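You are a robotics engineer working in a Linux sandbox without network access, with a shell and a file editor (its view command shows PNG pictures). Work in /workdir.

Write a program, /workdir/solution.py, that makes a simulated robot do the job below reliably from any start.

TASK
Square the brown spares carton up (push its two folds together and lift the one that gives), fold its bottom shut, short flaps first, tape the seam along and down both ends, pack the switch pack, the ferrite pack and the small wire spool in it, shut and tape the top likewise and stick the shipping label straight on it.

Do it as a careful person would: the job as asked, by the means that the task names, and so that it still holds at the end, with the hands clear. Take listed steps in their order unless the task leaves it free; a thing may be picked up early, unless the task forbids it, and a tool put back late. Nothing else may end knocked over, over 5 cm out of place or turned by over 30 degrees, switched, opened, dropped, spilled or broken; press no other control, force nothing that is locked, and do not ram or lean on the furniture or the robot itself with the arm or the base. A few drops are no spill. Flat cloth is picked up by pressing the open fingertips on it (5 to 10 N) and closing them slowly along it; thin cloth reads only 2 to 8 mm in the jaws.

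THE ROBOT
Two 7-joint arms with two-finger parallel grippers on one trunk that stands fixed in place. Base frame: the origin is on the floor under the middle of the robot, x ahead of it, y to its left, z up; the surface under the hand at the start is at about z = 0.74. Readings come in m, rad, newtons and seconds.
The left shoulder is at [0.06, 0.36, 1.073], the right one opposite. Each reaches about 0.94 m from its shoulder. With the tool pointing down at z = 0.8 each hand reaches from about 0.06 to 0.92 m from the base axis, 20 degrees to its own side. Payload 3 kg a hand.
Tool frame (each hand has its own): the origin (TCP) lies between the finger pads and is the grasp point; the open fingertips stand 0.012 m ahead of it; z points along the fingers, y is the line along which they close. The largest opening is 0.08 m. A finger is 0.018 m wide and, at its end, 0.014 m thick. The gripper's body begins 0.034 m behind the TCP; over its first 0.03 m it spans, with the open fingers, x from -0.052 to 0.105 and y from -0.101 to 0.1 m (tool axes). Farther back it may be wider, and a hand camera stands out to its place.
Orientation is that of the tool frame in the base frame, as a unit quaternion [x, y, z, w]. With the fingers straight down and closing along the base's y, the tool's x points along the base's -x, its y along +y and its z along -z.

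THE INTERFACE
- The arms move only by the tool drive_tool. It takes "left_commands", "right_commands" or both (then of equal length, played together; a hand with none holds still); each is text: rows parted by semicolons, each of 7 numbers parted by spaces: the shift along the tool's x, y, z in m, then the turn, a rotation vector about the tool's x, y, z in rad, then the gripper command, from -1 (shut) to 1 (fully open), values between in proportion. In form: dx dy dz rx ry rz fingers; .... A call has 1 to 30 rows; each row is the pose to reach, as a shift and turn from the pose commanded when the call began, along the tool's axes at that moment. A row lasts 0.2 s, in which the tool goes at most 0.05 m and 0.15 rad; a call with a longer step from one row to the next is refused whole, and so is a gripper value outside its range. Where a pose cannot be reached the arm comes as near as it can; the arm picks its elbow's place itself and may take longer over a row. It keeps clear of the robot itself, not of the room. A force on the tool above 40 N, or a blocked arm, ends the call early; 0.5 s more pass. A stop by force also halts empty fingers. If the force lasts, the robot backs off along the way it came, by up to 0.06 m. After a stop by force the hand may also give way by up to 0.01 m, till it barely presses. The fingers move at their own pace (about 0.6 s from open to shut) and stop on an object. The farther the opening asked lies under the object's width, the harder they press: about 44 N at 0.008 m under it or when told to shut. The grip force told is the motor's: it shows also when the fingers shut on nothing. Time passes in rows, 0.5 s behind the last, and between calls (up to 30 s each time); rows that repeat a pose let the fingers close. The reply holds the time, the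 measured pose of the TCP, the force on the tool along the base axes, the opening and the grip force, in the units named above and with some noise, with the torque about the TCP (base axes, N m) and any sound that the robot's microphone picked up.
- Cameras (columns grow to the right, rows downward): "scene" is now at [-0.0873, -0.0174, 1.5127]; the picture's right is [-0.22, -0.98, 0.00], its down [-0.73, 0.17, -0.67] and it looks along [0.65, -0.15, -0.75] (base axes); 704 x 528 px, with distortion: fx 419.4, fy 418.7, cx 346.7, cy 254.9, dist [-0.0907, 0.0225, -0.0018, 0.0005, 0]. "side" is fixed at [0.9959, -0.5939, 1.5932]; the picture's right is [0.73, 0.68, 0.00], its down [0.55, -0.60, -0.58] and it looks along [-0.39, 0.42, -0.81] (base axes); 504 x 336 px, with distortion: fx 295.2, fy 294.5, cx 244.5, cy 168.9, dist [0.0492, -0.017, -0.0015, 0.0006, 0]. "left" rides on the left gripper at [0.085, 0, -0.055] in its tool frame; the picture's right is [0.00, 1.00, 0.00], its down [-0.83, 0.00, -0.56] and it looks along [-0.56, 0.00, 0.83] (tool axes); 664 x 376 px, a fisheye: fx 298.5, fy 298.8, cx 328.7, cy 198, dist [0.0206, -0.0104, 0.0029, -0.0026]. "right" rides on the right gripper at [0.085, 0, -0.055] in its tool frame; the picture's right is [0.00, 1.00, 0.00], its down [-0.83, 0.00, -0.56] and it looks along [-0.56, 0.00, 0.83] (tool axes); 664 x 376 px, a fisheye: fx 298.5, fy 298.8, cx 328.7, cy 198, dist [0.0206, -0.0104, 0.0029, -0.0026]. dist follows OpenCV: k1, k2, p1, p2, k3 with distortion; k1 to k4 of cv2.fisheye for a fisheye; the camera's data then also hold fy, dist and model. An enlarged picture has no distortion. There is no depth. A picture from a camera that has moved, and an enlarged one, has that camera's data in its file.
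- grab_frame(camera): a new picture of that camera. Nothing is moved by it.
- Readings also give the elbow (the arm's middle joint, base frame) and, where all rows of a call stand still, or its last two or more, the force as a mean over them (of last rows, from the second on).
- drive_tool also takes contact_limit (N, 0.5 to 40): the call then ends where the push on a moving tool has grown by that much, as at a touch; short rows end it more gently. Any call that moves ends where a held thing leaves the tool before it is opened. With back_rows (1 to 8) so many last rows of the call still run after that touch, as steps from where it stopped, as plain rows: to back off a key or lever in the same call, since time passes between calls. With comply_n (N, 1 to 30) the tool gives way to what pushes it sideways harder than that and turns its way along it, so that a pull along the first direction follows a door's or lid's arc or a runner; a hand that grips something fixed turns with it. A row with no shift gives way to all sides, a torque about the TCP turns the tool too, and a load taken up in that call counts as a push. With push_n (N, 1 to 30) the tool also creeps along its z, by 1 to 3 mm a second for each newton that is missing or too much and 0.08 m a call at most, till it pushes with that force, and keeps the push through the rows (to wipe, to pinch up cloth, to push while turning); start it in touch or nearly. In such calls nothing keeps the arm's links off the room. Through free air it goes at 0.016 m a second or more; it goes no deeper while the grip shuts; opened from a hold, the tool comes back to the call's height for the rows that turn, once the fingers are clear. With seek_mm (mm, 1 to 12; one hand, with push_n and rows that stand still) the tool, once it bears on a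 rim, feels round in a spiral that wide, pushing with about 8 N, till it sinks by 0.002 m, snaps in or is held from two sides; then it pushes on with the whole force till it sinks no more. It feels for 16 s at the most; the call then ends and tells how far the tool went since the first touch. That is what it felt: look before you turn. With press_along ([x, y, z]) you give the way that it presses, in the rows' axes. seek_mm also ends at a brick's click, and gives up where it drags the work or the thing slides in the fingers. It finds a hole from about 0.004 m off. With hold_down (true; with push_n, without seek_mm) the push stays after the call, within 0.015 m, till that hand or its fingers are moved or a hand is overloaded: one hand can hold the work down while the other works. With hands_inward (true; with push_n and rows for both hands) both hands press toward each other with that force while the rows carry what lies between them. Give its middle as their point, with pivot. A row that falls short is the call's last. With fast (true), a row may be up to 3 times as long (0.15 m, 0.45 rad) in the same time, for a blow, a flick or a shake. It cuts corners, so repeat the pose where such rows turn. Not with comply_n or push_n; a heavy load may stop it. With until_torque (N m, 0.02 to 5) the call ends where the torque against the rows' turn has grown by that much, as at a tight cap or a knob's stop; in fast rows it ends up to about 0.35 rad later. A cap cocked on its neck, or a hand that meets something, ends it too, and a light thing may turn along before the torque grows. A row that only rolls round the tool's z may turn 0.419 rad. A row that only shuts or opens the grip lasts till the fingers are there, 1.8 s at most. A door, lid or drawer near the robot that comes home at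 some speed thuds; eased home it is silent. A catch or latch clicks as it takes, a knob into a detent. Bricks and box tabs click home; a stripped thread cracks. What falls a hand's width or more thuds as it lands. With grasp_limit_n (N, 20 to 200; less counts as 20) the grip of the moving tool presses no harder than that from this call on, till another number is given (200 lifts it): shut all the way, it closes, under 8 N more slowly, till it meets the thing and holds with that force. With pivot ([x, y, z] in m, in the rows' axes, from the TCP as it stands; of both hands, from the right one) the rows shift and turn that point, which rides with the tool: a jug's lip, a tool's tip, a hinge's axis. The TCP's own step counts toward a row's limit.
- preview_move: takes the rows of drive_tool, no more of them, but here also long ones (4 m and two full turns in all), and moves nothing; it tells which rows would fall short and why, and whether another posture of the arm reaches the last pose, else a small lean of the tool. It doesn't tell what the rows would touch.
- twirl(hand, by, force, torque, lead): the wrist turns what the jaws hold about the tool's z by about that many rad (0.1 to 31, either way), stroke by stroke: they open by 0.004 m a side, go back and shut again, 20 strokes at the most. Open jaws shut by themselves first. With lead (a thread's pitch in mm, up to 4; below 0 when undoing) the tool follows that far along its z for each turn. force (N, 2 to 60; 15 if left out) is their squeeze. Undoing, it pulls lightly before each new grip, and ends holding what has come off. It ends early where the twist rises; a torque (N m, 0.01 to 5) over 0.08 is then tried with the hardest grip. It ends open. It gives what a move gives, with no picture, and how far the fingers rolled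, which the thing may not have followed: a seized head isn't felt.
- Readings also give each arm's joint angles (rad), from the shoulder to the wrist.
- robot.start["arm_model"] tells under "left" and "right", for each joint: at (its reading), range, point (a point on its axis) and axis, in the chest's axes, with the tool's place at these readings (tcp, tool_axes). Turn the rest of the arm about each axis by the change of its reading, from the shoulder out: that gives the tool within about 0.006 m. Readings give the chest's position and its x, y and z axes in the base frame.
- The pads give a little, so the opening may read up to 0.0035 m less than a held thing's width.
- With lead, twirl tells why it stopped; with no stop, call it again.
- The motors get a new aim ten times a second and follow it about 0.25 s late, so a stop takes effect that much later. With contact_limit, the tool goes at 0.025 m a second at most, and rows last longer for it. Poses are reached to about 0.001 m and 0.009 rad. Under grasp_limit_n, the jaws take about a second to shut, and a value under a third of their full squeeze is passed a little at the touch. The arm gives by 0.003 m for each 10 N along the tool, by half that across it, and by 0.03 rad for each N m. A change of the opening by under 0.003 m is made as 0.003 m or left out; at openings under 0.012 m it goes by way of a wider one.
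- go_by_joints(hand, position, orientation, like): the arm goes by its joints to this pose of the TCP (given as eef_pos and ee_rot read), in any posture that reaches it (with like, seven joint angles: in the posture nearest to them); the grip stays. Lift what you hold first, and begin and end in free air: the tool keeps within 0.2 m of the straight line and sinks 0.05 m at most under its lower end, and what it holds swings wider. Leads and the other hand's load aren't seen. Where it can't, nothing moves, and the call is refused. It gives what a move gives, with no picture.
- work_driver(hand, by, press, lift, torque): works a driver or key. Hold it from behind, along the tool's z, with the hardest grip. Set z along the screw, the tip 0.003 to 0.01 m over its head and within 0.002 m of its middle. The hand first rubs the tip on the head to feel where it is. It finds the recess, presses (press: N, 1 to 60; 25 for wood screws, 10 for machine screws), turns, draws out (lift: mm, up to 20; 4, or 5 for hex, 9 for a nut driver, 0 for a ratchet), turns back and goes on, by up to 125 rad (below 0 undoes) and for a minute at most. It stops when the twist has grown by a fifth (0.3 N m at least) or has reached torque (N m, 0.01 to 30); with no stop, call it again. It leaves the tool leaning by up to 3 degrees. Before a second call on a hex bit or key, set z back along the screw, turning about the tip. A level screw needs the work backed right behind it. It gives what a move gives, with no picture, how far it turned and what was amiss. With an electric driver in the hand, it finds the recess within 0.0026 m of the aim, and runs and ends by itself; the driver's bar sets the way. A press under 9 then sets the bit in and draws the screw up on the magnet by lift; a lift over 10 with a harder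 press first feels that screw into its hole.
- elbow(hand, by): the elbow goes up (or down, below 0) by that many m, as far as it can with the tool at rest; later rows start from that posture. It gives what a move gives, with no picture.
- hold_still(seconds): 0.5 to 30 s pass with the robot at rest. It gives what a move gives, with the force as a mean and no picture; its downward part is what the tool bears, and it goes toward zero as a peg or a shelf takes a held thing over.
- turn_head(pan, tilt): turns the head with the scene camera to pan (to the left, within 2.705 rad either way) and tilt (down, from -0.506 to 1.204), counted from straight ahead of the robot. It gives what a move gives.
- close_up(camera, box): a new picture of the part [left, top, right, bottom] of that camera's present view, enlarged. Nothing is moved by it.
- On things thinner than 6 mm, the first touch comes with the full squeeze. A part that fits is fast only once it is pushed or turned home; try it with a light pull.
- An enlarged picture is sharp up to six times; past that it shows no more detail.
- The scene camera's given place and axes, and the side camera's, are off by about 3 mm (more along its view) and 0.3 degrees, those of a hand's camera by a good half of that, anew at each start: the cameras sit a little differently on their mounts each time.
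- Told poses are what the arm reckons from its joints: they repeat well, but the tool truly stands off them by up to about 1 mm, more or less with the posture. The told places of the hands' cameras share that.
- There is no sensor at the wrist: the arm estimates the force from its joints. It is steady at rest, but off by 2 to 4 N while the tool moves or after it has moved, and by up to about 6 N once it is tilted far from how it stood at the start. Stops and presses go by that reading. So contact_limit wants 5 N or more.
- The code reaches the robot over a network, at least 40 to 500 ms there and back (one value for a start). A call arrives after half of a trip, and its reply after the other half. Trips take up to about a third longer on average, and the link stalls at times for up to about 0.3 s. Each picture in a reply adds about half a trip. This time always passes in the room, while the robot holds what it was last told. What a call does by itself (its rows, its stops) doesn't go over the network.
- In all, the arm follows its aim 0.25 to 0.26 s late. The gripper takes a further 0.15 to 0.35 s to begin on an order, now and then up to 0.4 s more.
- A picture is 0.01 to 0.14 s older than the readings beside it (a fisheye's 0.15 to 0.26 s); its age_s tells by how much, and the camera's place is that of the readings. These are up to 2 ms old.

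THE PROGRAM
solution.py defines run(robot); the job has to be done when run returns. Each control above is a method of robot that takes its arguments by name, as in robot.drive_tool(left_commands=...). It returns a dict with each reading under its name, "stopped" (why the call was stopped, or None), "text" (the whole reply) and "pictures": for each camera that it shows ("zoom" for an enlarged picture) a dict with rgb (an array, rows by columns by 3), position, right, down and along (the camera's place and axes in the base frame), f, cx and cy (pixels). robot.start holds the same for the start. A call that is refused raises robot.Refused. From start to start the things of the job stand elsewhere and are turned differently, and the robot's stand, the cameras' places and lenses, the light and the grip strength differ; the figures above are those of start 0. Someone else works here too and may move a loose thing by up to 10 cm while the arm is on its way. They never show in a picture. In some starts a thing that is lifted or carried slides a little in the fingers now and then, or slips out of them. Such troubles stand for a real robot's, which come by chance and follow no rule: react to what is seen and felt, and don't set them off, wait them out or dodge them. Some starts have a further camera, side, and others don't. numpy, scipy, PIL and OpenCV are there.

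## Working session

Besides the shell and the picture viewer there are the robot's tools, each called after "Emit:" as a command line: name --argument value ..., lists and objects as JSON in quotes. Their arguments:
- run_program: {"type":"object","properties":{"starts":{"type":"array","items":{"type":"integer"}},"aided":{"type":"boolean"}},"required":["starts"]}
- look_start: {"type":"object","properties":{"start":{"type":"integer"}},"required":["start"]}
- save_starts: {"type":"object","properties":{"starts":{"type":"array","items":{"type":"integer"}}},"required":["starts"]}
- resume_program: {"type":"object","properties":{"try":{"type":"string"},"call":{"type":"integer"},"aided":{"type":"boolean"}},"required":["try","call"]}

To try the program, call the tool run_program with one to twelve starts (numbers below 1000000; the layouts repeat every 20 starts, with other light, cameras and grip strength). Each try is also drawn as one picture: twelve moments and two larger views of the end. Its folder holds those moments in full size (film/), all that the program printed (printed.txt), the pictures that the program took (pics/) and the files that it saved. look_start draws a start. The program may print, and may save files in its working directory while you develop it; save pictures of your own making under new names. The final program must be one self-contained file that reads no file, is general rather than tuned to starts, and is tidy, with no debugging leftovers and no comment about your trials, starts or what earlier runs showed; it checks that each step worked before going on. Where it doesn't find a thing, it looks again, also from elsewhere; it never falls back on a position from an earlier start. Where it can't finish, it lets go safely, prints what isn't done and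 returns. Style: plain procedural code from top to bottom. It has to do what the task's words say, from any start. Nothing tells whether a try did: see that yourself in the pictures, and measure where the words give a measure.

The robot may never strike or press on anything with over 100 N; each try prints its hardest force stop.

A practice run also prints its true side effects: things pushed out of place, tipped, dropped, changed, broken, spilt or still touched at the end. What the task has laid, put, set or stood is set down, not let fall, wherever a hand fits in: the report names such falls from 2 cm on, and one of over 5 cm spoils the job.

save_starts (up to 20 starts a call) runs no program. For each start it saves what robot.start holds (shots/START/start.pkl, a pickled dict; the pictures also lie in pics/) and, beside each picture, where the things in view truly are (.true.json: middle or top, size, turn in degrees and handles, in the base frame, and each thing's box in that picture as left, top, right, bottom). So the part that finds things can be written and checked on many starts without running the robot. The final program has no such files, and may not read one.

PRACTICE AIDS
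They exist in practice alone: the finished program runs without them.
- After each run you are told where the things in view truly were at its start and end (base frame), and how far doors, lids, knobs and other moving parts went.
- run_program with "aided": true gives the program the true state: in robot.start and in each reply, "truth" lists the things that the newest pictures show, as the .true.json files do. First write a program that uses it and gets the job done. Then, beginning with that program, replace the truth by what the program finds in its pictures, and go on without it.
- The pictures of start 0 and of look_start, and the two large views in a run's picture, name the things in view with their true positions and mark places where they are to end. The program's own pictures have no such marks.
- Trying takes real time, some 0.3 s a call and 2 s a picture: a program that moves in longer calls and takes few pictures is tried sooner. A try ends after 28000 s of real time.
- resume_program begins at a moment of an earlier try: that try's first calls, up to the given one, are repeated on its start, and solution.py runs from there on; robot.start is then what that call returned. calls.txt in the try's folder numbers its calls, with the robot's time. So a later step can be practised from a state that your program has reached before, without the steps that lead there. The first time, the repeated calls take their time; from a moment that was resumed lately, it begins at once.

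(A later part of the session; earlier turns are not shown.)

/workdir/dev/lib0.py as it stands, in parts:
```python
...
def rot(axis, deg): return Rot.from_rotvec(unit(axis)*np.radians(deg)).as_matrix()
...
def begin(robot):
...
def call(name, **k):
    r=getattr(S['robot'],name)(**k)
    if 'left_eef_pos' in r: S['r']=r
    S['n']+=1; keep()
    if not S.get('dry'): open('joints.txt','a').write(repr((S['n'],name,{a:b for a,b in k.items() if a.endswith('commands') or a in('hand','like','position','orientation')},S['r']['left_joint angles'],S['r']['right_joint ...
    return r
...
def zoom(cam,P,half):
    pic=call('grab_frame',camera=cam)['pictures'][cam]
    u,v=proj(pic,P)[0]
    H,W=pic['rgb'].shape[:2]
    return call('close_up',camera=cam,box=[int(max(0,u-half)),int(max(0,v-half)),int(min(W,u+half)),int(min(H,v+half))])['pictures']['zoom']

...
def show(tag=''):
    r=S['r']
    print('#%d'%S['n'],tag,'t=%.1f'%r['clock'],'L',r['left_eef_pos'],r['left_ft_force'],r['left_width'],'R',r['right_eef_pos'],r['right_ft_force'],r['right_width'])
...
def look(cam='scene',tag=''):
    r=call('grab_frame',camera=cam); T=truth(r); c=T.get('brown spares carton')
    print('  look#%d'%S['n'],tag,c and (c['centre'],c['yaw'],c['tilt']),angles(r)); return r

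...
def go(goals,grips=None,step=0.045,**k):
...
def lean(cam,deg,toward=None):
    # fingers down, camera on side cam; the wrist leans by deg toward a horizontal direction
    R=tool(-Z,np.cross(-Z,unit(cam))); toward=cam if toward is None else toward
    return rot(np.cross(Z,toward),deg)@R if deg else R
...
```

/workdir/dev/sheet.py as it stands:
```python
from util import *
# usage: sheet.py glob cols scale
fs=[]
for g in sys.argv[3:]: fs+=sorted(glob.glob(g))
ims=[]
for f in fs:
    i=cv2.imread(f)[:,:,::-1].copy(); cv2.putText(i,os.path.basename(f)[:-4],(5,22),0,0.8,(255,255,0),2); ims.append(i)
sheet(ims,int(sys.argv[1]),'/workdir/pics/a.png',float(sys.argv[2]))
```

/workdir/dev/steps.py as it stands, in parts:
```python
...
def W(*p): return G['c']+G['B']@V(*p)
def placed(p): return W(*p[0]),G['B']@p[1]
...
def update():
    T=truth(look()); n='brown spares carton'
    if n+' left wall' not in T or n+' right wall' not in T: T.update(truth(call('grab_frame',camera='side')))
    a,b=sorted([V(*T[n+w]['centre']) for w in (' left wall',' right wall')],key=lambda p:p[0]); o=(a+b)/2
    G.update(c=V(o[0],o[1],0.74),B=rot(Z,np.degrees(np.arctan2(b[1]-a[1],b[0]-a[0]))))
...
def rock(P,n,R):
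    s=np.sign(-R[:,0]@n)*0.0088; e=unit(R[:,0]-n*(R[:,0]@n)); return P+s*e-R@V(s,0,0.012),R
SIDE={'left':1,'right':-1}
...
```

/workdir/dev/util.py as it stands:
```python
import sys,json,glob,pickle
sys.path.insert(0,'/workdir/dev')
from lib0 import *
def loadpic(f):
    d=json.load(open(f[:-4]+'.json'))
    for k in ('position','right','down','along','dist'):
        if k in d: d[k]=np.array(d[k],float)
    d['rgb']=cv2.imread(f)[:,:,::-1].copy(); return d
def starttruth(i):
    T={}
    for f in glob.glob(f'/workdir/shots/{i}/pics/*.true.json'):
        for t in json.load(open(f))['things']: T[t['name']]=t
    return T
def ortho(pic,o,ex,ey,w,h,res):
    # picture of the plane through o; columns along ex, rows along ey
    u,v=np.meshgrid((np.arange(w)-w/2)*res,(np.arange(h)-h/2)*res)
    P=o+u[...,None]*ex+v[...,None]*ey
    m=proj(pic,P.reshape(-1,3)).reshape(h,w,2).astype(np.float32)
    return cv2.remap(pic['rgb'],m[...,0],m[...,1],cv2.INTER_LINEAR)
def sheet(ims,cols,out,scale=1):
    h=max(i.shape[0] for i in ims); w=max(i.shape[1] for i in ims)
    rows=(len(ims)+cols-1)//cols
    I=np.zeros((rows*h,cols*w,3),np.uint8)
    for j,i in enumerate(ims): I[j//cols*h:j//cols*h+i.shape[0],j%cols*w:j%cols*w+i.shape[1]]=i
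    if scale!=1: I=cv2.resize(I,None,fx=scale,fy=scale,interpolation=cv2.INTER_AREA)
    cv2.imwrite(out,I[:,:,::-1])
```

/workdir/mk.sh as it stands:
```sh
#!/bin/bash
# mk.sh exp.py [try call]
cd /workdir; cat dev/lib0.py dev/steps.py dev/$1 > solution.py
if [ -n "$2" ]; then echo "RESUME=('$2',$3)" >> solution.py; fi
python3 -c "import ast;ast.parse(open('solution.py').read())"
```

Emit:
resume_program --try "049_start16" --call 191 --aided true

```text
start 16: the program ran to its end; ended at 301 s after 18 calls; force stops 1, the hardest at 42 N; side effects: spares carton is still touched; spares carton back is still touched; picture: runs/050_start16/film.png
truly, at the start (base frame, m): brown spares carton middle [0.479, -0.062, 0.742], turned -93.0 degrees; switch pack middle [0.417, 0.214, 0.757], turned -89.0 degrees; brown spares carton inside top [0.44, -0.06, 0.818], turned -93.0 degrees; ferrite pack middle [0.513, 0.177, 0.756], turned -108.0 degrees; small wire spool middle [0.454, 0.323, 0.756], turned 88.0 degrees; shipping label middle [0.605, 0.289, 0.815], turned -95.0 degrees; label feeder middle [0.638, 0.286, 0.777], turned -95.0 degrees; carton leaflet middle [0.88, -0.137, 0.873], turned -86.0 degrees; brown spares carton front top flap middle [0.563, -0.066, 0.742], turned to 0.0 degrees (shut 90.0, open 0.0); brown spares carton left top flap middle [0.561, -0.031, 0.748], turned to 0.0 degrees (shut 90.0, open 0.0); brown spares carton back top flap middle [0.555, -0.216, 0.751], turned to 0.0 degrees (shut 90.0, open 0.0); brown spares carton left wall middle [0.481, -0.027, 0.748], turned to 2.0 degrees (shut 90.0, open 0.0); brown spares carton back wall middle [0.472, -0.211, 0.751], turned to 178.0 degrees (shut 90.0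, open 0.0); brown spares carton left bottom flap middle [0.401, -0.022, 0.748], turned to 0.0 degrees (shut 90.0, open 0.0); brown spares carton front bottom flap middle [0.396, -0.057, 0.742], turned to 0.0 degrees (shut 90.0, open 0.0); brown spares carton back bottom flap middle [0.388, -0.207, 0.751], turned to 0.0 degrees (shut 90.0, open 0.0)
truly, at the end (base frame, m): brown spares carton middle [0.569, -0.186, 0.861], turned 1.0 degrees; switch pack middle [0.417, 0.214, 0.757], turned -89.0 degrees; brown spares carton inside top [0.567, -0.11, 0.901], turned 1.0 degrees; ferrite pack middle [0.513, 0.177, 0.756], turned -108.0 degrees; small wire spool middle [0.454, 0.323, 0.756], turned 88.0 degrees; shipping label middle [0.605, 0.289, 0.815], turned -95.0 degrees; brown spares carton back wall middle [0.572, -0.033, 0.861], turned to 92.5 degrees (shut 90.0, open 0.0); brown spares carton back bottom flap middle [0.573, -0.071, 0.907], turned to 90.2 degrees (shut 90.0, open 0.0); brown spares carton front bottom flap middle [0.568, -0.148, 0.907], turned to 90.2 degrees (shut 90.0, open 0.0); brown spares carton right bottom flap middle [0.644, -0.107, 0.903], turned to 89.9 degrees (shut 90.0, open 0.0); brown spares carton right wall middle [0.682, -0.108, 0.861], turned to 87.5 degrees (shut 90.0, open 0.0); brown spares carton back top flap middle [0.572, -0.033, 0.778], turned to -0.1 degrees (shut 90.0, open 0.0); brown spares carton front top flap middle [0.569, -0.187, 0.778], turned to -0.6 degrees (shut 90.0, open 0.0); brown spares carton right top flap middle [0.682, -0.108, 0.782], turned to 0.5 degrees (shut 90.0, open 0.0); brown spares carton left bottom flap middle [0.497, -0.112, 0.903], turned to 89.9 degrees (shut 90.0, open 0.0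); brown spares carton left wall middle [0.459, -0.112, 0.861], turned to 87.5 degrees (shut 90.0, open 0.0)
truly, parts that move: brown spares carton front top flap turns from 90 (shut) to 0 (open) degrees: 0 at the start, -0.7 to 1.1 on the way, -0.6 at the end; brown spares carton left top flap turns from 90 (shut) to 0 (open) degrees: 0 at the start, -1.3 to 0 on the way, -1.3 at the end; brown spares carton back top flap turns from 90 (shut) to 0 (open) degrees: 0 at the start, -0.1 to 1.1 on the way, -0.1 at the end; brown spares carton left wall turns from 90 (shut) to 0 (open) degrees: 2 at the start, 2 to 87.5 on the way, 87.5 at the end; brown spares carton back wall turns from 90 (shut) to 0 (open) degrees: 178 at the start, 92.5 to 178 on the way, 92.5 at the end; brown spares carton left bottom flap turns from 90 (shut) to 0 (open) degrees: 0 at the start, 0 to 90 on the way, 89.9 at the end; brown spares carton front bottom flap turns from 90 (shut) to 0 (open) degrees: 0 at the start, 0 to 90.3 on the way, 90.2 at the end; brown spares carton back bottom flap turns from 90 (shut) to 0 (open) degrees: 0 at the start, 0 to 90.3 on the way, 90.2 at the end
  tilt  [-0.857  -0.0243  0.0001  0.0018] 0.0223
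  look#194  ([0.632, -0.185, 0.861], 1.0, 90) bb=90 bt=1 bw=92 fb=90 lb=90 lt=-1 lw=88 rb=90 rw=88
#196 gun down t=279.9 L [0.5577, 0.0558, 1.0366] [0.0, 2.5, -1.9] 0.08 R [0.5082, -0.4766, 0.7573] [0.8, -0.5, -1.2] 0.022
  look#199  ([0.632, -0.185, 0.861], 1.0, 90) bb=90 bt=1 bw=92 fb=90 lb=90 lw=88 rb=90 rw=88
   q left [0.145, 0.382, 0.236, 1.965, 1.23, 0.846, -2.103] torque [-0.57, 0.07, 0.1] gripF 0.1
   q right [-2.447, -0.466, 2.29, 1.988, 1.3, 1.47, -2.351] torque [-0.3, 0.31, 0.0] gripF 0.0
#201  t=289.4 L [0.6316, -0.003, 0.857] [1.1, 3.5, -2.0] 0.08 R [0.6343, -0.2133, 0.8556] [2.2, 0.5, 1.2] 0.08
#202 squeeze t=291.1 L [0.6327, -0.0148, 0.857] [1.8, 9.1, -2.2] 0.08 R [0.6354, -0.2019, 0.8556] [2.0, -5.1, 2.0] 0.08
  look#203  ([0.632, -0.185, 0.861], 1.0, 90) bb=90 bt=1 bw=92 fb=90 ft=1 lb=90 lw=88 rb=90 rt=1 rw=88
#204 60 t=294.6 L [0.6356, -0.0161, 0.9433] [3.9, 9.2, 0.1] 0.0794 R [0.6384, -0.1994, 0.9423] [3.6, -5.4, 5.9] 0.0794
  look#205  ([0.615, -0.186, 0.861], 2.0, 90) bb=90 bt=1 bw=92 fb=90 ft=1 lb=90 lw=88 rb=90 rt=1 rw=88
#206 120 t=297.7 L [0.6303, -0.0157, 0.9409] [1.2, 9.2, -3.9] 0.08 R [0.6325, -0.1995, 0.9396] [2.7, -6.3, 1.5] 0.08
  look#207  ([0.573, -0.186, 0.873], 2.0, 90) bb=90 bt=1 bw=92 fb=90 ft=1 lb=90 lw=88 rb=90 rt=1 rw=88
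   >> ['stopped in row 8 (left hand): the force on the tool passed its limit at 42 N (the readings are from after the stop); the commanded pose is now the measured one']
#208 STOP t=300.4 L [0.6336, -0.0136, 0.8864] [3.0, 3.9, -2.1] 0.08 R [0.6348, -0.2017, 0.8821] [2.5, -0.1, 1.9] 0.08
  look#209  ([0.569, -0.187, 0.861], 1.0, 90) bb=90 bt=-0 bw=92 fb=90 ft=-1 lb=90 lw=88 rb=90 rt=0 rw=88
```

```bash
cd /workdir/dev; python3 - <<'E'
from util import *
fs=sorted(glob.glob('../runs/050_start16/pics/*scene.png'))[-4:]
sheet([cv2.resize(cv2.imread(f)[200:400,310:560,::-1],None,fx=2.4,fy=2.4,interpolation=cv2.INTER_CUBIC) for f in fs],2,'../pics/a.png')
E
```

```text
(no output)
```

View /workdir/pics/a.png

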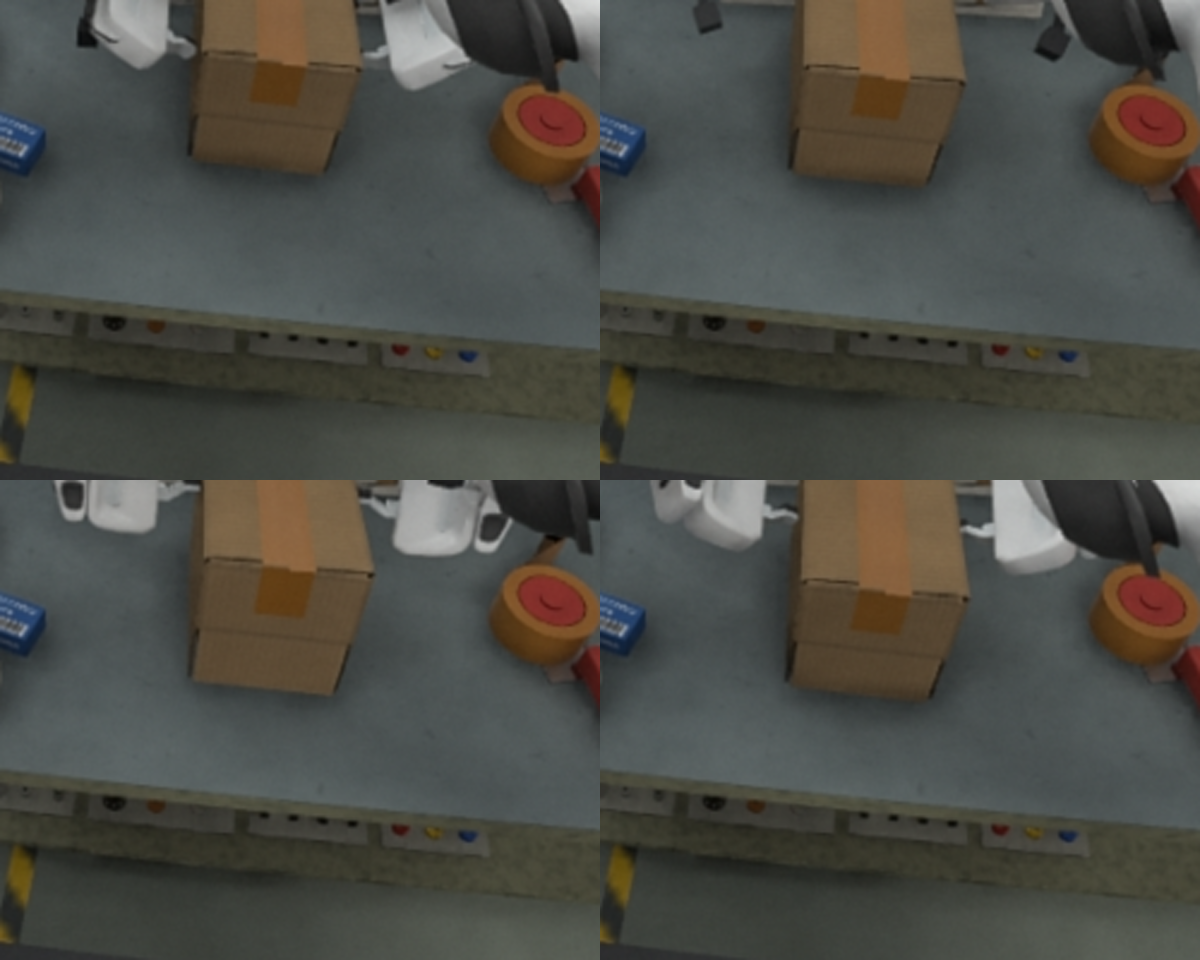

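```bash
cd /workdir; cat > dev/e34.py <<'E'
def run(robot):
    begin(robot); h0=0.108; way=1
    def at(h,phi,z,gap):
        n=SIDE[h]*Y; p,R=rock(n*(H+0.00175+gap),n,lean(n,55+70*phi/180)); T=rot(Y,way*phi)
        return placed((T@p+z*Z,T@R))
    go({h:at(h,0,h0+0.01,-0.003) for h in HANDS},step=0.005); show('up'); look()
    go({h:at(h,0,h0+0.01,-0.006) for h in HANDS},step=0.005); show('sq'); look()
    go({h:at(h,0,h0+0.04,-0.006) for h in HANDS},step=0.01); show('up'); look(); zoom('side',W(0,0,0.12),50)
    call('hold_still',seconds=3); show(); look()
    go({h:[at(h,a,h0+0.04,-0.006) for a in (10,20)] for h in HANDS},step=0.01); show(20); look(); zoom('side',W(0,0,0.12),50)
E
./mk.sh e34.py 050_start16 203
```

```text
(no output)
```

Emit:
resume_program --try "050_start16" --call 203 --aided true

```text
start 16: the program ran to its end; ended at 305 s after 14 calls; force stops 0; side effects: spares carton is still touched; spares carton back is still touched; picture: runs/051_start16/film.png
truly, at the start (base frame, m): brown spares carton middle [0.479, -0.062, 0.742], turned -93.0 degrees; switch pack middle [0.417, 0.214, 0.757], turned -89.0 degrees; brown spares carton inside top [0.44, -0.06, 0.818], turned -93.0 degrees; ferrite pack middle [0.513, 0.177, 0.756], turned -108.0 degrees; small wire spool middle [0.454, 0.323, 0.756], turned 88.0 degrees; shipping label middle [0.605, 0.289, 0.815], turned -95.0 degrees; label feeder middle [0.638, 0.286, 0.777], turned -95.0 degrees; carton leaflet middle [0.88, -0.137, 0.873], turned -86.0 degrees; brown spares carton front top flap middle [0.563, -0.066, 0.742], turned to 0.0 degrees (shut 90.0, open 0.0); brown spares carton left top flap middle [0.561, -0.031, 0.748], turned to 0.0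 degrees (shut 90.0, open 0.0); brown spares carton back top flap middle [0.555, -0.216, 0.751], turned to 0.0 degrees (shut 90.0, open 0.0); brown spares carton left wall middle [0.481, -0.027, 0.748], turned to 2.0 degrees (shut 90.0, open 0.0); brown spares carton back wall middle [0.472, -0.211, 0.751], turned to 178.0 degrees (shut 90.0, open 0.0); brown spares carton left bottom flap middle [0.401, -0.022, 0.748], turned to 0.0 degrees (shut 90.0, open 0.0); brown spares carton front bottom flap middle [0.396, -0.057, 0.742], turned to 0.0 degrees (shut 90.0, open 0.0); brown spares carton back bottom flap middle [0.388, -0.207, 0.751], turned to 0.0 degrees (shut 90.0, open 0.0)
truly, at the end (base frame, m): brown spares carton middle [0.634, -0.185, 0.861], turned 1.0 degrees; switch pack middle [0.417, 0.214, 0.757], turned -89.0 degrees; brown spares carton inside top [0.633, -0.108, 0.901], turned 1.0 degrees; ferrite pack middle [0.513, 0.177, 0.756], turned -108.0 degrees; small wire spool middle [0.454, 0.323, 0.756], turned 88.0 degrees; shipping label middle [0.605, 0.289, 0.815], turned -95.0 degrees; brown spares carton back wall middle [0.638, -0.031, 0.861], turned to 92.5 degrees (shut 90.0, open 0.0); brown spares carton front bottom flap middle [0.634, -0.146, 0.907], turned to 90.2 degrees (shut 90.0, open 0.0); brown spares carton back bottom flap middle [0.639, -0.069, 0.907], turned to 90.2 degrees (shut 90.0, open 0.0); brown spares carton right bottom flap middle [0.71, -0.105, 0.903], turned to 89.8 degrees (shut 90.0, open 0.0); brown spares carton left bottom flap middle [0.563, -0.111, 0.903], turned to 89.8 degrees (shut 90.0, open 0.0); brown spares carton back top flap middle [0.638, -0.032, 0.778], turned to 0.9 degrees (shut 90.0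, open 0.0); brown spares carton front top flap middle [0.634, -0.184, 0.778], turned to 0.8 degrees (shut 90.0, open 0.0); brown spares carton right wall middle [0.748, -0.106, 0.861], turned to 87.5 degrees (shut 90.0, open 0.0); brown spares carton left wall middle [0.524, -0.11, 0.861], turned to 87.5 degrees (shut 90.0, open 0.0); brown spares carton right top flap middle [0.748, -0.106, 0.782], turned to 0.7 degrees (shut 90.0, open 0.0)
truly, parts that move: brown spares carton front top flap turns from 90 (shut) to 0 (open) degrees: 0 at the start, 0 to 0.8 on the way, 0.8 at the end; brown spares carton left top flap turns from 90 (shut) to 0 (open) degrees: 0 at the start, -1.3 to 0 on the way, -1.3 at the end; brown spares carton back top flap turns from 90 (shut) to 0 (open) degrees: 0 at the start, 0 to 1.1 on the way, 0.9 at the end; brown spares carton left wall turns from 90 (shut) to 0 (open) degrees: 2 at the start, 2 to 87.5 on the way, 87.5 at the end; brown spares carton back wall turns from 90 (shut) to 0 (open) degrees: 178 at the start, 92.5 to 178 on the way, 92.5 at the end; brown spares carton left bottom flap turns from 90 (shut) to 0 (open) degrees: 0 at the start, 0 to 89.9 on the way, 89.8 at the end; brown spares carton front bottom flap turns from 90 (shut) to 0 (open) degrees: 0 at the start, 0 to 90.2 on the way, 90.2 at the end; brown spares carton back bottom flap turns from 90 (shut) to 0 (open) degrees: 0 at the start, 0 to 90.2 on the way, 90.2 at the end
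#204 up t=293.2 L [0.6327, -0.0149, 0.8665] [1.5, 9.3, -2.6] 0.08 R [0.6347, -0.202, 0.8648] [1.7, -5.7, 1.7] 0.08
  look#205  ([0.632, -0.185, 0.861], 1.0, 90) bb=90 bt=1 bw=92 fb=90 ft=1 lb=90 lw=88 rb=90 rt=1 rw=88
#206 sq t=294.9 L [0.6337, -0.0146, 0.8664] [1.5, 13.4, -2.2] 0.08 R [0.6344, -0.2018, 0.8653] [2.0, -8.7, 3.1] 0.08
  look#207  ([0.632, -0.185, 0.861], 1.0, 90) bb=90 bt=1 bw=92 fb=90 ft=1 lb=90 lw=88 rb=90 rt=1 rw=88
#208 up t=297.0 L [0.6341, -0.0144, 0.8966] [1.4, 14.2, -2.1] 0.08 R [0.636, -0.2015, 0.8959] [1.8, -11.0, 1.1] 0.08
  look#209  ([0.632, -0.185, 0.861], 1.0, 90) bb=90 bt=1 bw=92 fb=90 ft=1 lb=90 lw=88 rb=90 rt=1 rw=88
#212  t=301.8 L [0.6341, -0.0144, 0.8966] [1.2, 14.3, -1.8] 0.08 R [0.636, -0.2015, 0.896] [1.8, -11.0, 1.1] 0.08
  look#213  ([0.632, -0.185, 0.861], 1.0, 90) bb=90 bt=1 bw=92 fb=90 ft=1 lb=90 lw=88 rb=90 rt=1 rw=88
#214 20 t=304.1 L [0.6364, -0.0154, 0.8944] [1.0, 13.3, -1.8] 0.08 R [0.6373, -0.2003, 0.8933] [-0.3, -8.8, 2.2] 0.08
  look#215  ([0.634, -0.185, 0.861], 1.0, 90) bb=90 bt=1 bw=92 fb=90 lb=90 lt=-1 lw=88 rb=90 rt=1 rw=88
```

```bash
cd /workdir/dev; python3 sheet.py 2 1.3 "../runs/051_start16/pics/*zoom.png"
```

```text
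(no output)
```

View /workdir/pics/a.png

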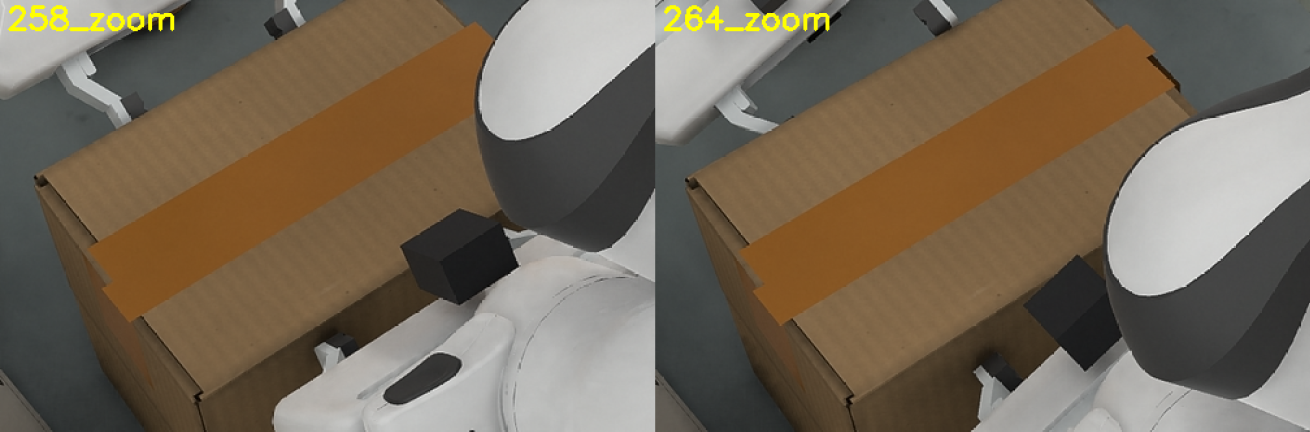

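```bash
cd /workdir; cat > dev/e35.py <<'E'
def run(robot):
    begin(robot)
    def at(h,tilt,z,gap,u=0):
        n=SIDE[h]*Y; p,R=rock(n*(H+0.00175+gap),n,lean(n,90-tilt+1e-3)); return placed((p+z*Z+u*X,R))
    go({h:at(h,35,0.108,0.012) for h in HANDS},step=0.01)
    go({h:at(h,35,0.108,-0.003) for h in HANDS},step=0.005)
    go({h:at(h,35,0.108,-0.003,0.01) for h in HANDS},step=0.005); show('slide x'); look()
    go({h:at(h,35,0.108,0.012) for h in HANDS},step=0.01); update()
    for tilt,g in ((35,-1),(0,-1),(0,1),(10,1)):
        z=0.13
        go({h:at(h,tilt,z,0.012) for h in HANDS},{h:g for h in HANDS},step=0.01)
        go({h:at(h,tilt,z,-0.003) for h in HANDS},step=0.005)
        go({h:at(h,tilt,z+0.01,-0.003) for h in HANDS},step=0.005); show((tilt,g)); look()
        go({h:[at(h,tilt,z,-0.003),at(h,tilt,z,0.012)] for h in HANDS},step=0.005)
    go({h:at(h,35,z,0.012) for h in HANDS},step=0.01)
    go({h:at(h,35,z,-0.001) for h in HANDS},step=0.005)
    go({h:at(h,35,z+0.012,-0.001) for h in HANDS},step=0.003,push_n=8,hands_inward=True); show('inward'); look()
E
./mk.sh e35.py 050_start16 203
```

```text
(no output)
```

Emit:
resume_program --try "050_start16" --call 203 --aided true

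```text
start 16: the program ran to its end; ended at 336 s after 30 calls; force stops 0; side effects: spares carton is still touched; spares carton back is still touched; picture: runs/052_start16/film.png
truly, at the start (base frame, m): brown spares carton middle [0.479, -0.062, 0.742], turned -93.0 degrees; switch pack middle [0.417, 0.214, 0.757], turned -89.0 degrees; brown spares carton inside top [0.44, -0.06, 0.818], turned -93.0 degrees; ferrite pack middle [0.513, 0.177, 0.756], turned -108.0 degrees; small wire spool middle [0.454, 0.323, 0.756], turned 88.0 degrees; shipping label middle [0.605, 0.289, 0.815], turned -95.0 degrees; label feeder middle [0.638, 0.286, 0.777], turned -95.0 degrees; carton leaflet middle [0.88, -0.137, 0.873], turned -86.0 degrees; brown spares carton front top flap middle [0.563, -0.066, 0.742], turned to 0.0 degrees (shut 90.0, open 0.0); brown spares carton left top flap middle [0.561, -0.031, 0.748], turned to 0.0 degrees (shut 90.0, open 0.0); brown spares carton back top flap middle [0.555, -0.216, 0.751], turned to 0.0 degrees (shut 90.0, open 0.0); brown spares carton left wall middle [0.481, -0.027, 0.748], turned to 2.0 degrees (shut 90.0, open 0.0); brown spares carton back wall middle [0.472, -0.211, 0.751], turned to 178.0 degrees (shut 90.0, open 0.0); brown spares carton left bottom flap middle [0.401, -0.022, 0.748], turned to 0.0 degrees (shut 90.0, open 0.0); brown spares carton front bottom flap middle [0.396, -0.057, 0.742], turned to 0.0 degrees (shut 90.0, open 0.0); brown spares carton back bottom flap middle [0.388, -0.207, 0.751], turned to 0.0 degrees (shut 90.0, open 0.0)
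truly, at the end (base frame, m): brown spares carton middle [0.632, -0.185, 0.861], turned 1.0 degrees; switch pack middle [0.417, 0.214, 0.757], turned -89.0 degrees; brown spares carton inside top [0.63, -0.108, 0.901], turned 1.0 degrees; ferrite pack middle [0.513, 0.177, 0.756], turned -108.0 degrees; small wire spool middle [0.454, 0.323, 0.756], turned 88.0 degrees; shipping label middle [0.605, 0.289, 0.815], turned -95.0 degrees; brown spares carton back wall middle [0.636, -0.031, 0.861], turned to 92.5 degrees (shut 90.0, open 0.0); brown spares carton front bottom flap middle [0.631, -0.147, 0.907], turned to 90.1 degrees (shut 90.0, open 0.0); brown spares carton back bottom flap middle [0.636, -0.069, 0.907], turned to 90.1 degrees (shut 90.0, open 0.0); brown spares carton back top flap middle [0.636, -0.032, 0.778], turned to 0.6 degrees (shut 90.0, open 0.0); brown spares carton front top flap middle [0.632, -0.184, 0.778], turned to 0.7 degrees (shut 90.0, open 0.0); brown spares carton right bottom flap middle [0.707, -0.105, 0.903], turned to 89.8 degrees (shut 90.0, open 0.0); brown spares carton left bottom flap middle [0.56, -0.111, 0.903], turned to 89.8 degrees (shut 90.0, open 0.0); brown spares carton right wall middle [0.746, -0.106, 0.861], turned to 87.5 degrees (shut 90.0, open 0.0); brown spares carton left wall middle [0.522, -0.11, 0.861], turned to 87.5 degrees (shut 90.0, open 0.0); brown spares carton right top flap middle [0.745, -0.106, 0.782], turned to 0.7 degrees (shut 90.0, open 0.0)
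truly, parts that move: brown spares carton front top flap turns from 90 (shut) to 0 (open) degrees: 0 at the start, 0 to 0.8 on the way, 0.7 at the end; brown spares carton left top flap turns from 90 (shut) to 0 (open) degrees: 0 at the start, 0 to 0 on the way, 0 at the end; brown spares carton back top flap turns from 90 (shut) to 0 (open) degrees: 0 at the start, 0 to 1 on the way, 0.6 at the end; brown spares carton left wall turns from 90 (shut) to 0 (open) degrees: 2 at the start, 2 to 87.5 on the way, 87.5 at the end; brown spares carton back wall turns from 90 (shut) to 0 (open) degrees: 178 at the start, 92.5 to 178 on the way, 92.5 at the end; brown spares carton left bottom flap turns from 90 (shut) to 0 (open) degrees: 0 at the start, 0 to 89.9 on the way, 89.8 at the end; brown spares carton front bottom flap turns from 90 (shut) to 0 (open) degrees: 0 at the start, 0 to 90.2 on the way, 90.1 at the end; brown spares carton back bottom flap turns from 90 (shut) to 0 (open) degrees: 0 at the start, 0 to 90.2 on the way, 90.1 at the end
#206 slide x t=296.5 L [0.6425, -0.0143, 0.857] [1.5, 9.5, -1.0] 0.08 R [0.6453, -0.2015, 0.8552] [1.9, -6.3, 3.8] 0.08
  look#207  ([0.632, -0.185, 0.861], 1.0, 90) bb=90 bt=1 bw=92 fb=90 ft=1 lb=90 lw=88 rb=90 rt=1 rw=88
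  look#209  ([0.632, -0.185, 0.861], 1.0, 90) bb=90 bt=1 bw=92 fb=90 ft=1 lb=90 lw=88 rb=90 rt=1 rw=88
#212 (35, -1) t=303.8 L [0.6334, -0.0143, 0.8882] [1.1, 9.8, -2.2] 0.0 R [0.6351, -0.2012, 0.8869] [0.9, -6.9, 0.9] 0.0
  look#213  ([0.632, -0.185, 0.861], 1.0, 90) bb=90 bt=1 bw=92 fb=90 ft=1 lb=90 lw=88 rb=90 rt=1 rw=88
#217 (0, -1) t=311.9 L [0.6336, -0.0171, 0.8792] [1.7, 9.7, -5.0] 0.0 R [0.6359, -0.1986, 0.8784] [1.8, -6.0, 2.2] 0.0
  look#218  ([0.633, -0.185, 0.87], 1.0, 90) bb=90 bt=1 bw=92 fb=90 ft=1 lb=90 lw=88 rb=90 rt=1 rw=88
#222 (0, 1) t=319.7 L [0.6336, -0.0168, 0.8796] [0.1, 10.0, -4.2] 0.08 R [0.6357, -0.1986, 0.8782] [1.5, -5.4, 1.0] 0.08
  look#223  ([0.633, -0.185, 0.872], 1.0, 90) bb=90 bt=1 bw=92 fb=90 ft=1 lb=90 lw=88 rb=90 rt=1 rw=88
#227 (10, 1) t=327.1 L [0.6332, -0.0158, 0.8817] [1.7, 10.4, -5.0] 0.08 R [0.6358, -0.2, 0.8808] [0.8, -5.1, 0.6] 0.08
  look#228  ([0.633, -0.185, 0.871], 1.0, 90) bb=90 bt=1 bw=92 fb=90 ft=1 lb=90 lw=88 rb=90 rt=1 rw=88
#232 inward t=335.4 L [0.6337, -0.0143, 0.8904] [1.2, 9.7, -2.6] 0.08 R [0.6361, -0.2015, 0.8903] [1.1, -5.6, 2.2] 0.08
  look#233  ([0.632, -0.185, 0.861], 1.0, 90) bb=90 bt=1 bw=92 fb=90 ft=1 lb=90 lw=88 rb=90 rt=1 rw=88
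```

```bash
cd /workdir
cat > dev/e35.py <<'E'
def run(robot):
    begin(robot)
    def at(h,tilt,z,gap,u=0):
        n=SIDE[h]*Y; p,R=rock(n*(H+0.00175+gap),n,lean(n,90-tilt+1e-3)); return placed((p+z*Z+u*X,R))
    go({h:at(h,35,0.108,0.012) for h in HANDS},step=0.01)
    for tilt,z in ((16,0.13),(20,0.13),(24,0.13),(28,0.13),(32,0.13),(45,0.13),(35,0.06)):
        go({h:at(h,tilt,z,0.012) for h in HANDS},step=0.02)
        go({h:[at(h,tilt,z,-0.003),at(h,tilt,z,-0.003),at(h,tilt,z+0.008,-0.003)] for h in HANDS},step=0.005); show((tilt,z)); look()
        go({h:[at(h,tilt,z,-0.003),at(h,tilt,z,0.012)] for h in HANDS},step=0.005)
E
./mk.sh e35.py 050_start16 203
```

```text
(no output)
```

Emit:
resume_program --try "050_start16" --call 203 --aided true

```text
start 16: the program ran to its end; ended at 336 s after 29 calls; force stops 0; side effects: none; picture: runs/053_start16/film.png
truly, at the start (base frame, m): brown spares carton middle [0.479, -0.062, 0.742], turned -93.0 degrees; switch pack middle [0.417, 0.214, 0.757], turned -89.0 degrees; brown spares carton inside top [0.44, -0.06, 0.818], turned -93.0 degrees; ferrite pack middle [0.513, 0.177, 0.756], turned -108.0 degrees; small wire spool middle [0.454, 0.323, 0.756], turned 88.0 degrees; shipping label middle [0.605, 0.289, 0.815], turned -95.0 degrees; label feeder middle [0.638, 0.286, 0.777], turned -95.0 degrees; carton leaflet middle [0.88, -0.137, 0.873], turned -86.0 degrees; brown spares carton front top flap middle [0.563, -0.066, 0.742], turned to 0.0 degrees (shut 90.0, open 0.0); brown spares carton left top flap middle [0.561, -0.031, 0.748], turned to 0.0 degrees (shut 90.0, open 0.0); brown spares carton back top flap middle [0.555, -0.216, 0.751], turned to 0.0 degrees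 (shut 90.0, open 0.0); brown spares carton left wall middle [0.481, -0.027, 0.748], turned to 2.0 degrees (shut 90.0, open 0.0); brown spares carton back wall middle [0.472, -0.211, 0.751], turned to 178.0 degrees (shut 90.0, open 0.0); brown spares carton left bottom flap middle [0.401, -0.022, 0.748], turned to 0.0 degrees (shut 90.0, open 0.0); brown spares carton front bottom flap middle [0.396, -0.057, 0.742], turned to 0.0 degrees (shut 90.0, open 0.0); brown spares carton back bottom flap middle [0.388, -0.207, 0.751], turned to 0.0 degrees (shut 90.0, open 0.0)
truly, at the end (base frame, m): brown spares carton middle [0.632, -0.185, 0.861], turned 1.0 degrees; switch pack middle [0.417, 0.214, 0.757], turned -89.0 degrees; brown spares carton inside top [0.63, -0.109, 0.901], turned 1.0 degrees; ferrite pack middle [0.513, 0.177, 0.756], turned -108.0 degrees; small wire spool middle [0.454, 0.323, 0.756], turned 88.0 degrees; shipping label middle [0.605, 0.289, 0.815], turned -95.0 degrees; brown spares carton front top flap middle [0.632, -0.185, 0.778], turned to 0.8 degrees (shut 90.0, open 0.0); brown spares carton back top flap middle [0.635, -0.032, 0.778], turned to 0.7 degrees (shut 90.0, open 0.0); brown spares carton back wall middle [0.635, -0.032, 0.861], turned to 92.5 degrees (shut 90.0, open 0.0); brown spares carton front bottom flap middle [0.631, -0.147, 0.907], turned to 90.1 degrees (shut 90.0, open 0.0); brown spares carton back bottom flap middle [0.636, -0.07, 0.907], turned to 90.1 degrees (shut 90.0, open 0.0); brown spares carton right top flap middle [0.745, -0.107, 0.782], turned to 0.7 degrees (shut 90.0, open 0.0); brown spares carton left top flap middle [0.521, -0.11, 0.782], turned to -1.3 degrees (shut 90.0, open 0.0); brown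 spares carton left bottom flap middle [0.56, -0.111, 0.903], turned to 89.8 degrees (shut 90.0, open 0.0); brown spares carton right bottom flap middle [0.707, -0.106, 0.903], turned to 89.8 degrees (shut 90.0, open 0.0); brown spares carton right wall middle [0.745, -0.106, 0.861], turned to 87.5 degrees (shut 90.0, open 0.0)
truly, parts that move: brown spares carton front top flap turns from 90 (shut) to 0 (open) degrees: 0 at the start, 0 to 0.8 on the way, 0.8 at the end; brown spares carton left top flap turns from 90 (shut) to 0 (open) degrees: 0 at the start, -1.3 to 0 on the way, -1.3 at the end; brown spares carton back top flap turns from 90 (shut) to 0 (open) degrees: 0 at the start, 0 to 1 on the way, 0.7 at the end; brown spares carton left wall turns from 90 (shut) to 0 (open) degrees: 2 at the start, 2 to 87.5 on the way, 87.5 at the end; brown spares carton back wall turns from 90 (shut) to 0 (open) degrees: 178 at the start, 92.5 to 178 on the way, 92.5 at the end; brown spares carton left bottom flap turns from 90 (shut) to 0 (open) degrees: 0 at the start, 0 to 89.9 on the way, 89.8 at the end; brown spares carton front bottom flap turns from 90 (shut) to 0 (open) degrees: 0 at the start, 0 to 90.2 on the way, 90.1 at the end; brown spares carton back bottom flap turns from 90 (shut) to 0 (open) degrees: 0 at the start, 0 to 90.2 on the way, 90.1 at the end
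#206 (16, 0.13) t=297.1 L [0.6323, -0.0156, 0.8813] [1.0, 9.5, -3.0] 0.08 R [0.6351, -0.2009, 0.8798] [3.0, -6.6, -0.2] 0.08
  look#207  ([0.633, -0.185, 0.869], 1.0, 90) bb=90 bt=1 bw=92 fb=90 ft=1 lb=90 lw=88 rb=90 rt=1 rw=88
#210 (20, 0.13) t=303.1 L [0.6328, -0.0149, 0.8834] [1.6, 9.3, -2.9] 0.08 R [0.6344, -0.2013, 0.881] [0.4, -6.3, 2.5] 0.08
  look#211  ([0.632, -0.185, 0.861], 1.0, 90) bb=90 bt=1 bw=92 fb=90 ft=1 lb=90 lw=88 rb=90 rt=1 rw=88
#214 (24, 0.13) t=309.1 L [0.633, -0.0145, 0.8833] [1.8, 8.2, -3.3] 0.08 R [0.6347, -0.2011, 0.8821] [1.0, -6.0, 1.0] 0.08
  look#215  ([0.632, -0.185, 0.861], 1.0, 90) bb=90 bt=1 bw=92 fb=90 ft=1 lb=90 lw=88 rb=90 rt=1 rw=88
#218 (28, 0.13) t=315.0 L [0.633, -0.0144, 0.8846] [1.6, 8.6, -3.6] 0.08 R [0.6349, -0.2015, 0.8837] [0.5, -7.3, 3.2] 0.08
  look#219  ([0.632, -0.185, 0.861], 1.0, 90) bb=90 bt=1 bw=92 fb=90 ft=1 lb=90 lw=88 rb=90 rt=1 rw=88
#222 (32, 0.13) t=321.0 L [0.633, -0.0145, 0.8858] [1.4, 8.9, -3.0] 0.08 R [0.6346, -0.2017, 0.8842] [1.4, -6.0, 1.3] 0.08
  look#223  ([0.632, -0.185, 0.861], 1.0, 90) bb=90 bt=1 bw=92 fb=90 ft=1 lb=90 lw=88 rb=90 rt=1 rw=88
#226 (45, 0.13) t=327.2 L [0.6332, -0.0148, 0.8891] [1.4, 9.6, -2.8] 0.08 R [0.6349, -0.2018, 0.8881] [-0.1, -6.5, 1.3] 0.08
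  look#227  ([0.632, -0.185, 0.861], 1.0, 90) bb=90 bt=1 bw=92 fb=90 ft=1 lb=90 lw=88 rb=90 rt=1 rw=88
#230 (35, 0.06) t=333.8 L [0.6323, -0.0152, 0.8159] [-0.1, 8.0, -3.3] 0.08 R [0.6343, -0.2015, 0.8152] [1.5, -7.0, 0.6] 0.08
  look#231  ([0.632, -0.185, 0.863], 1.0, 90) bb=90 bt=1 bw=92 fb=90 ft=1 lb=90 lt=-1 rb=90 rt=1 rw=88
```

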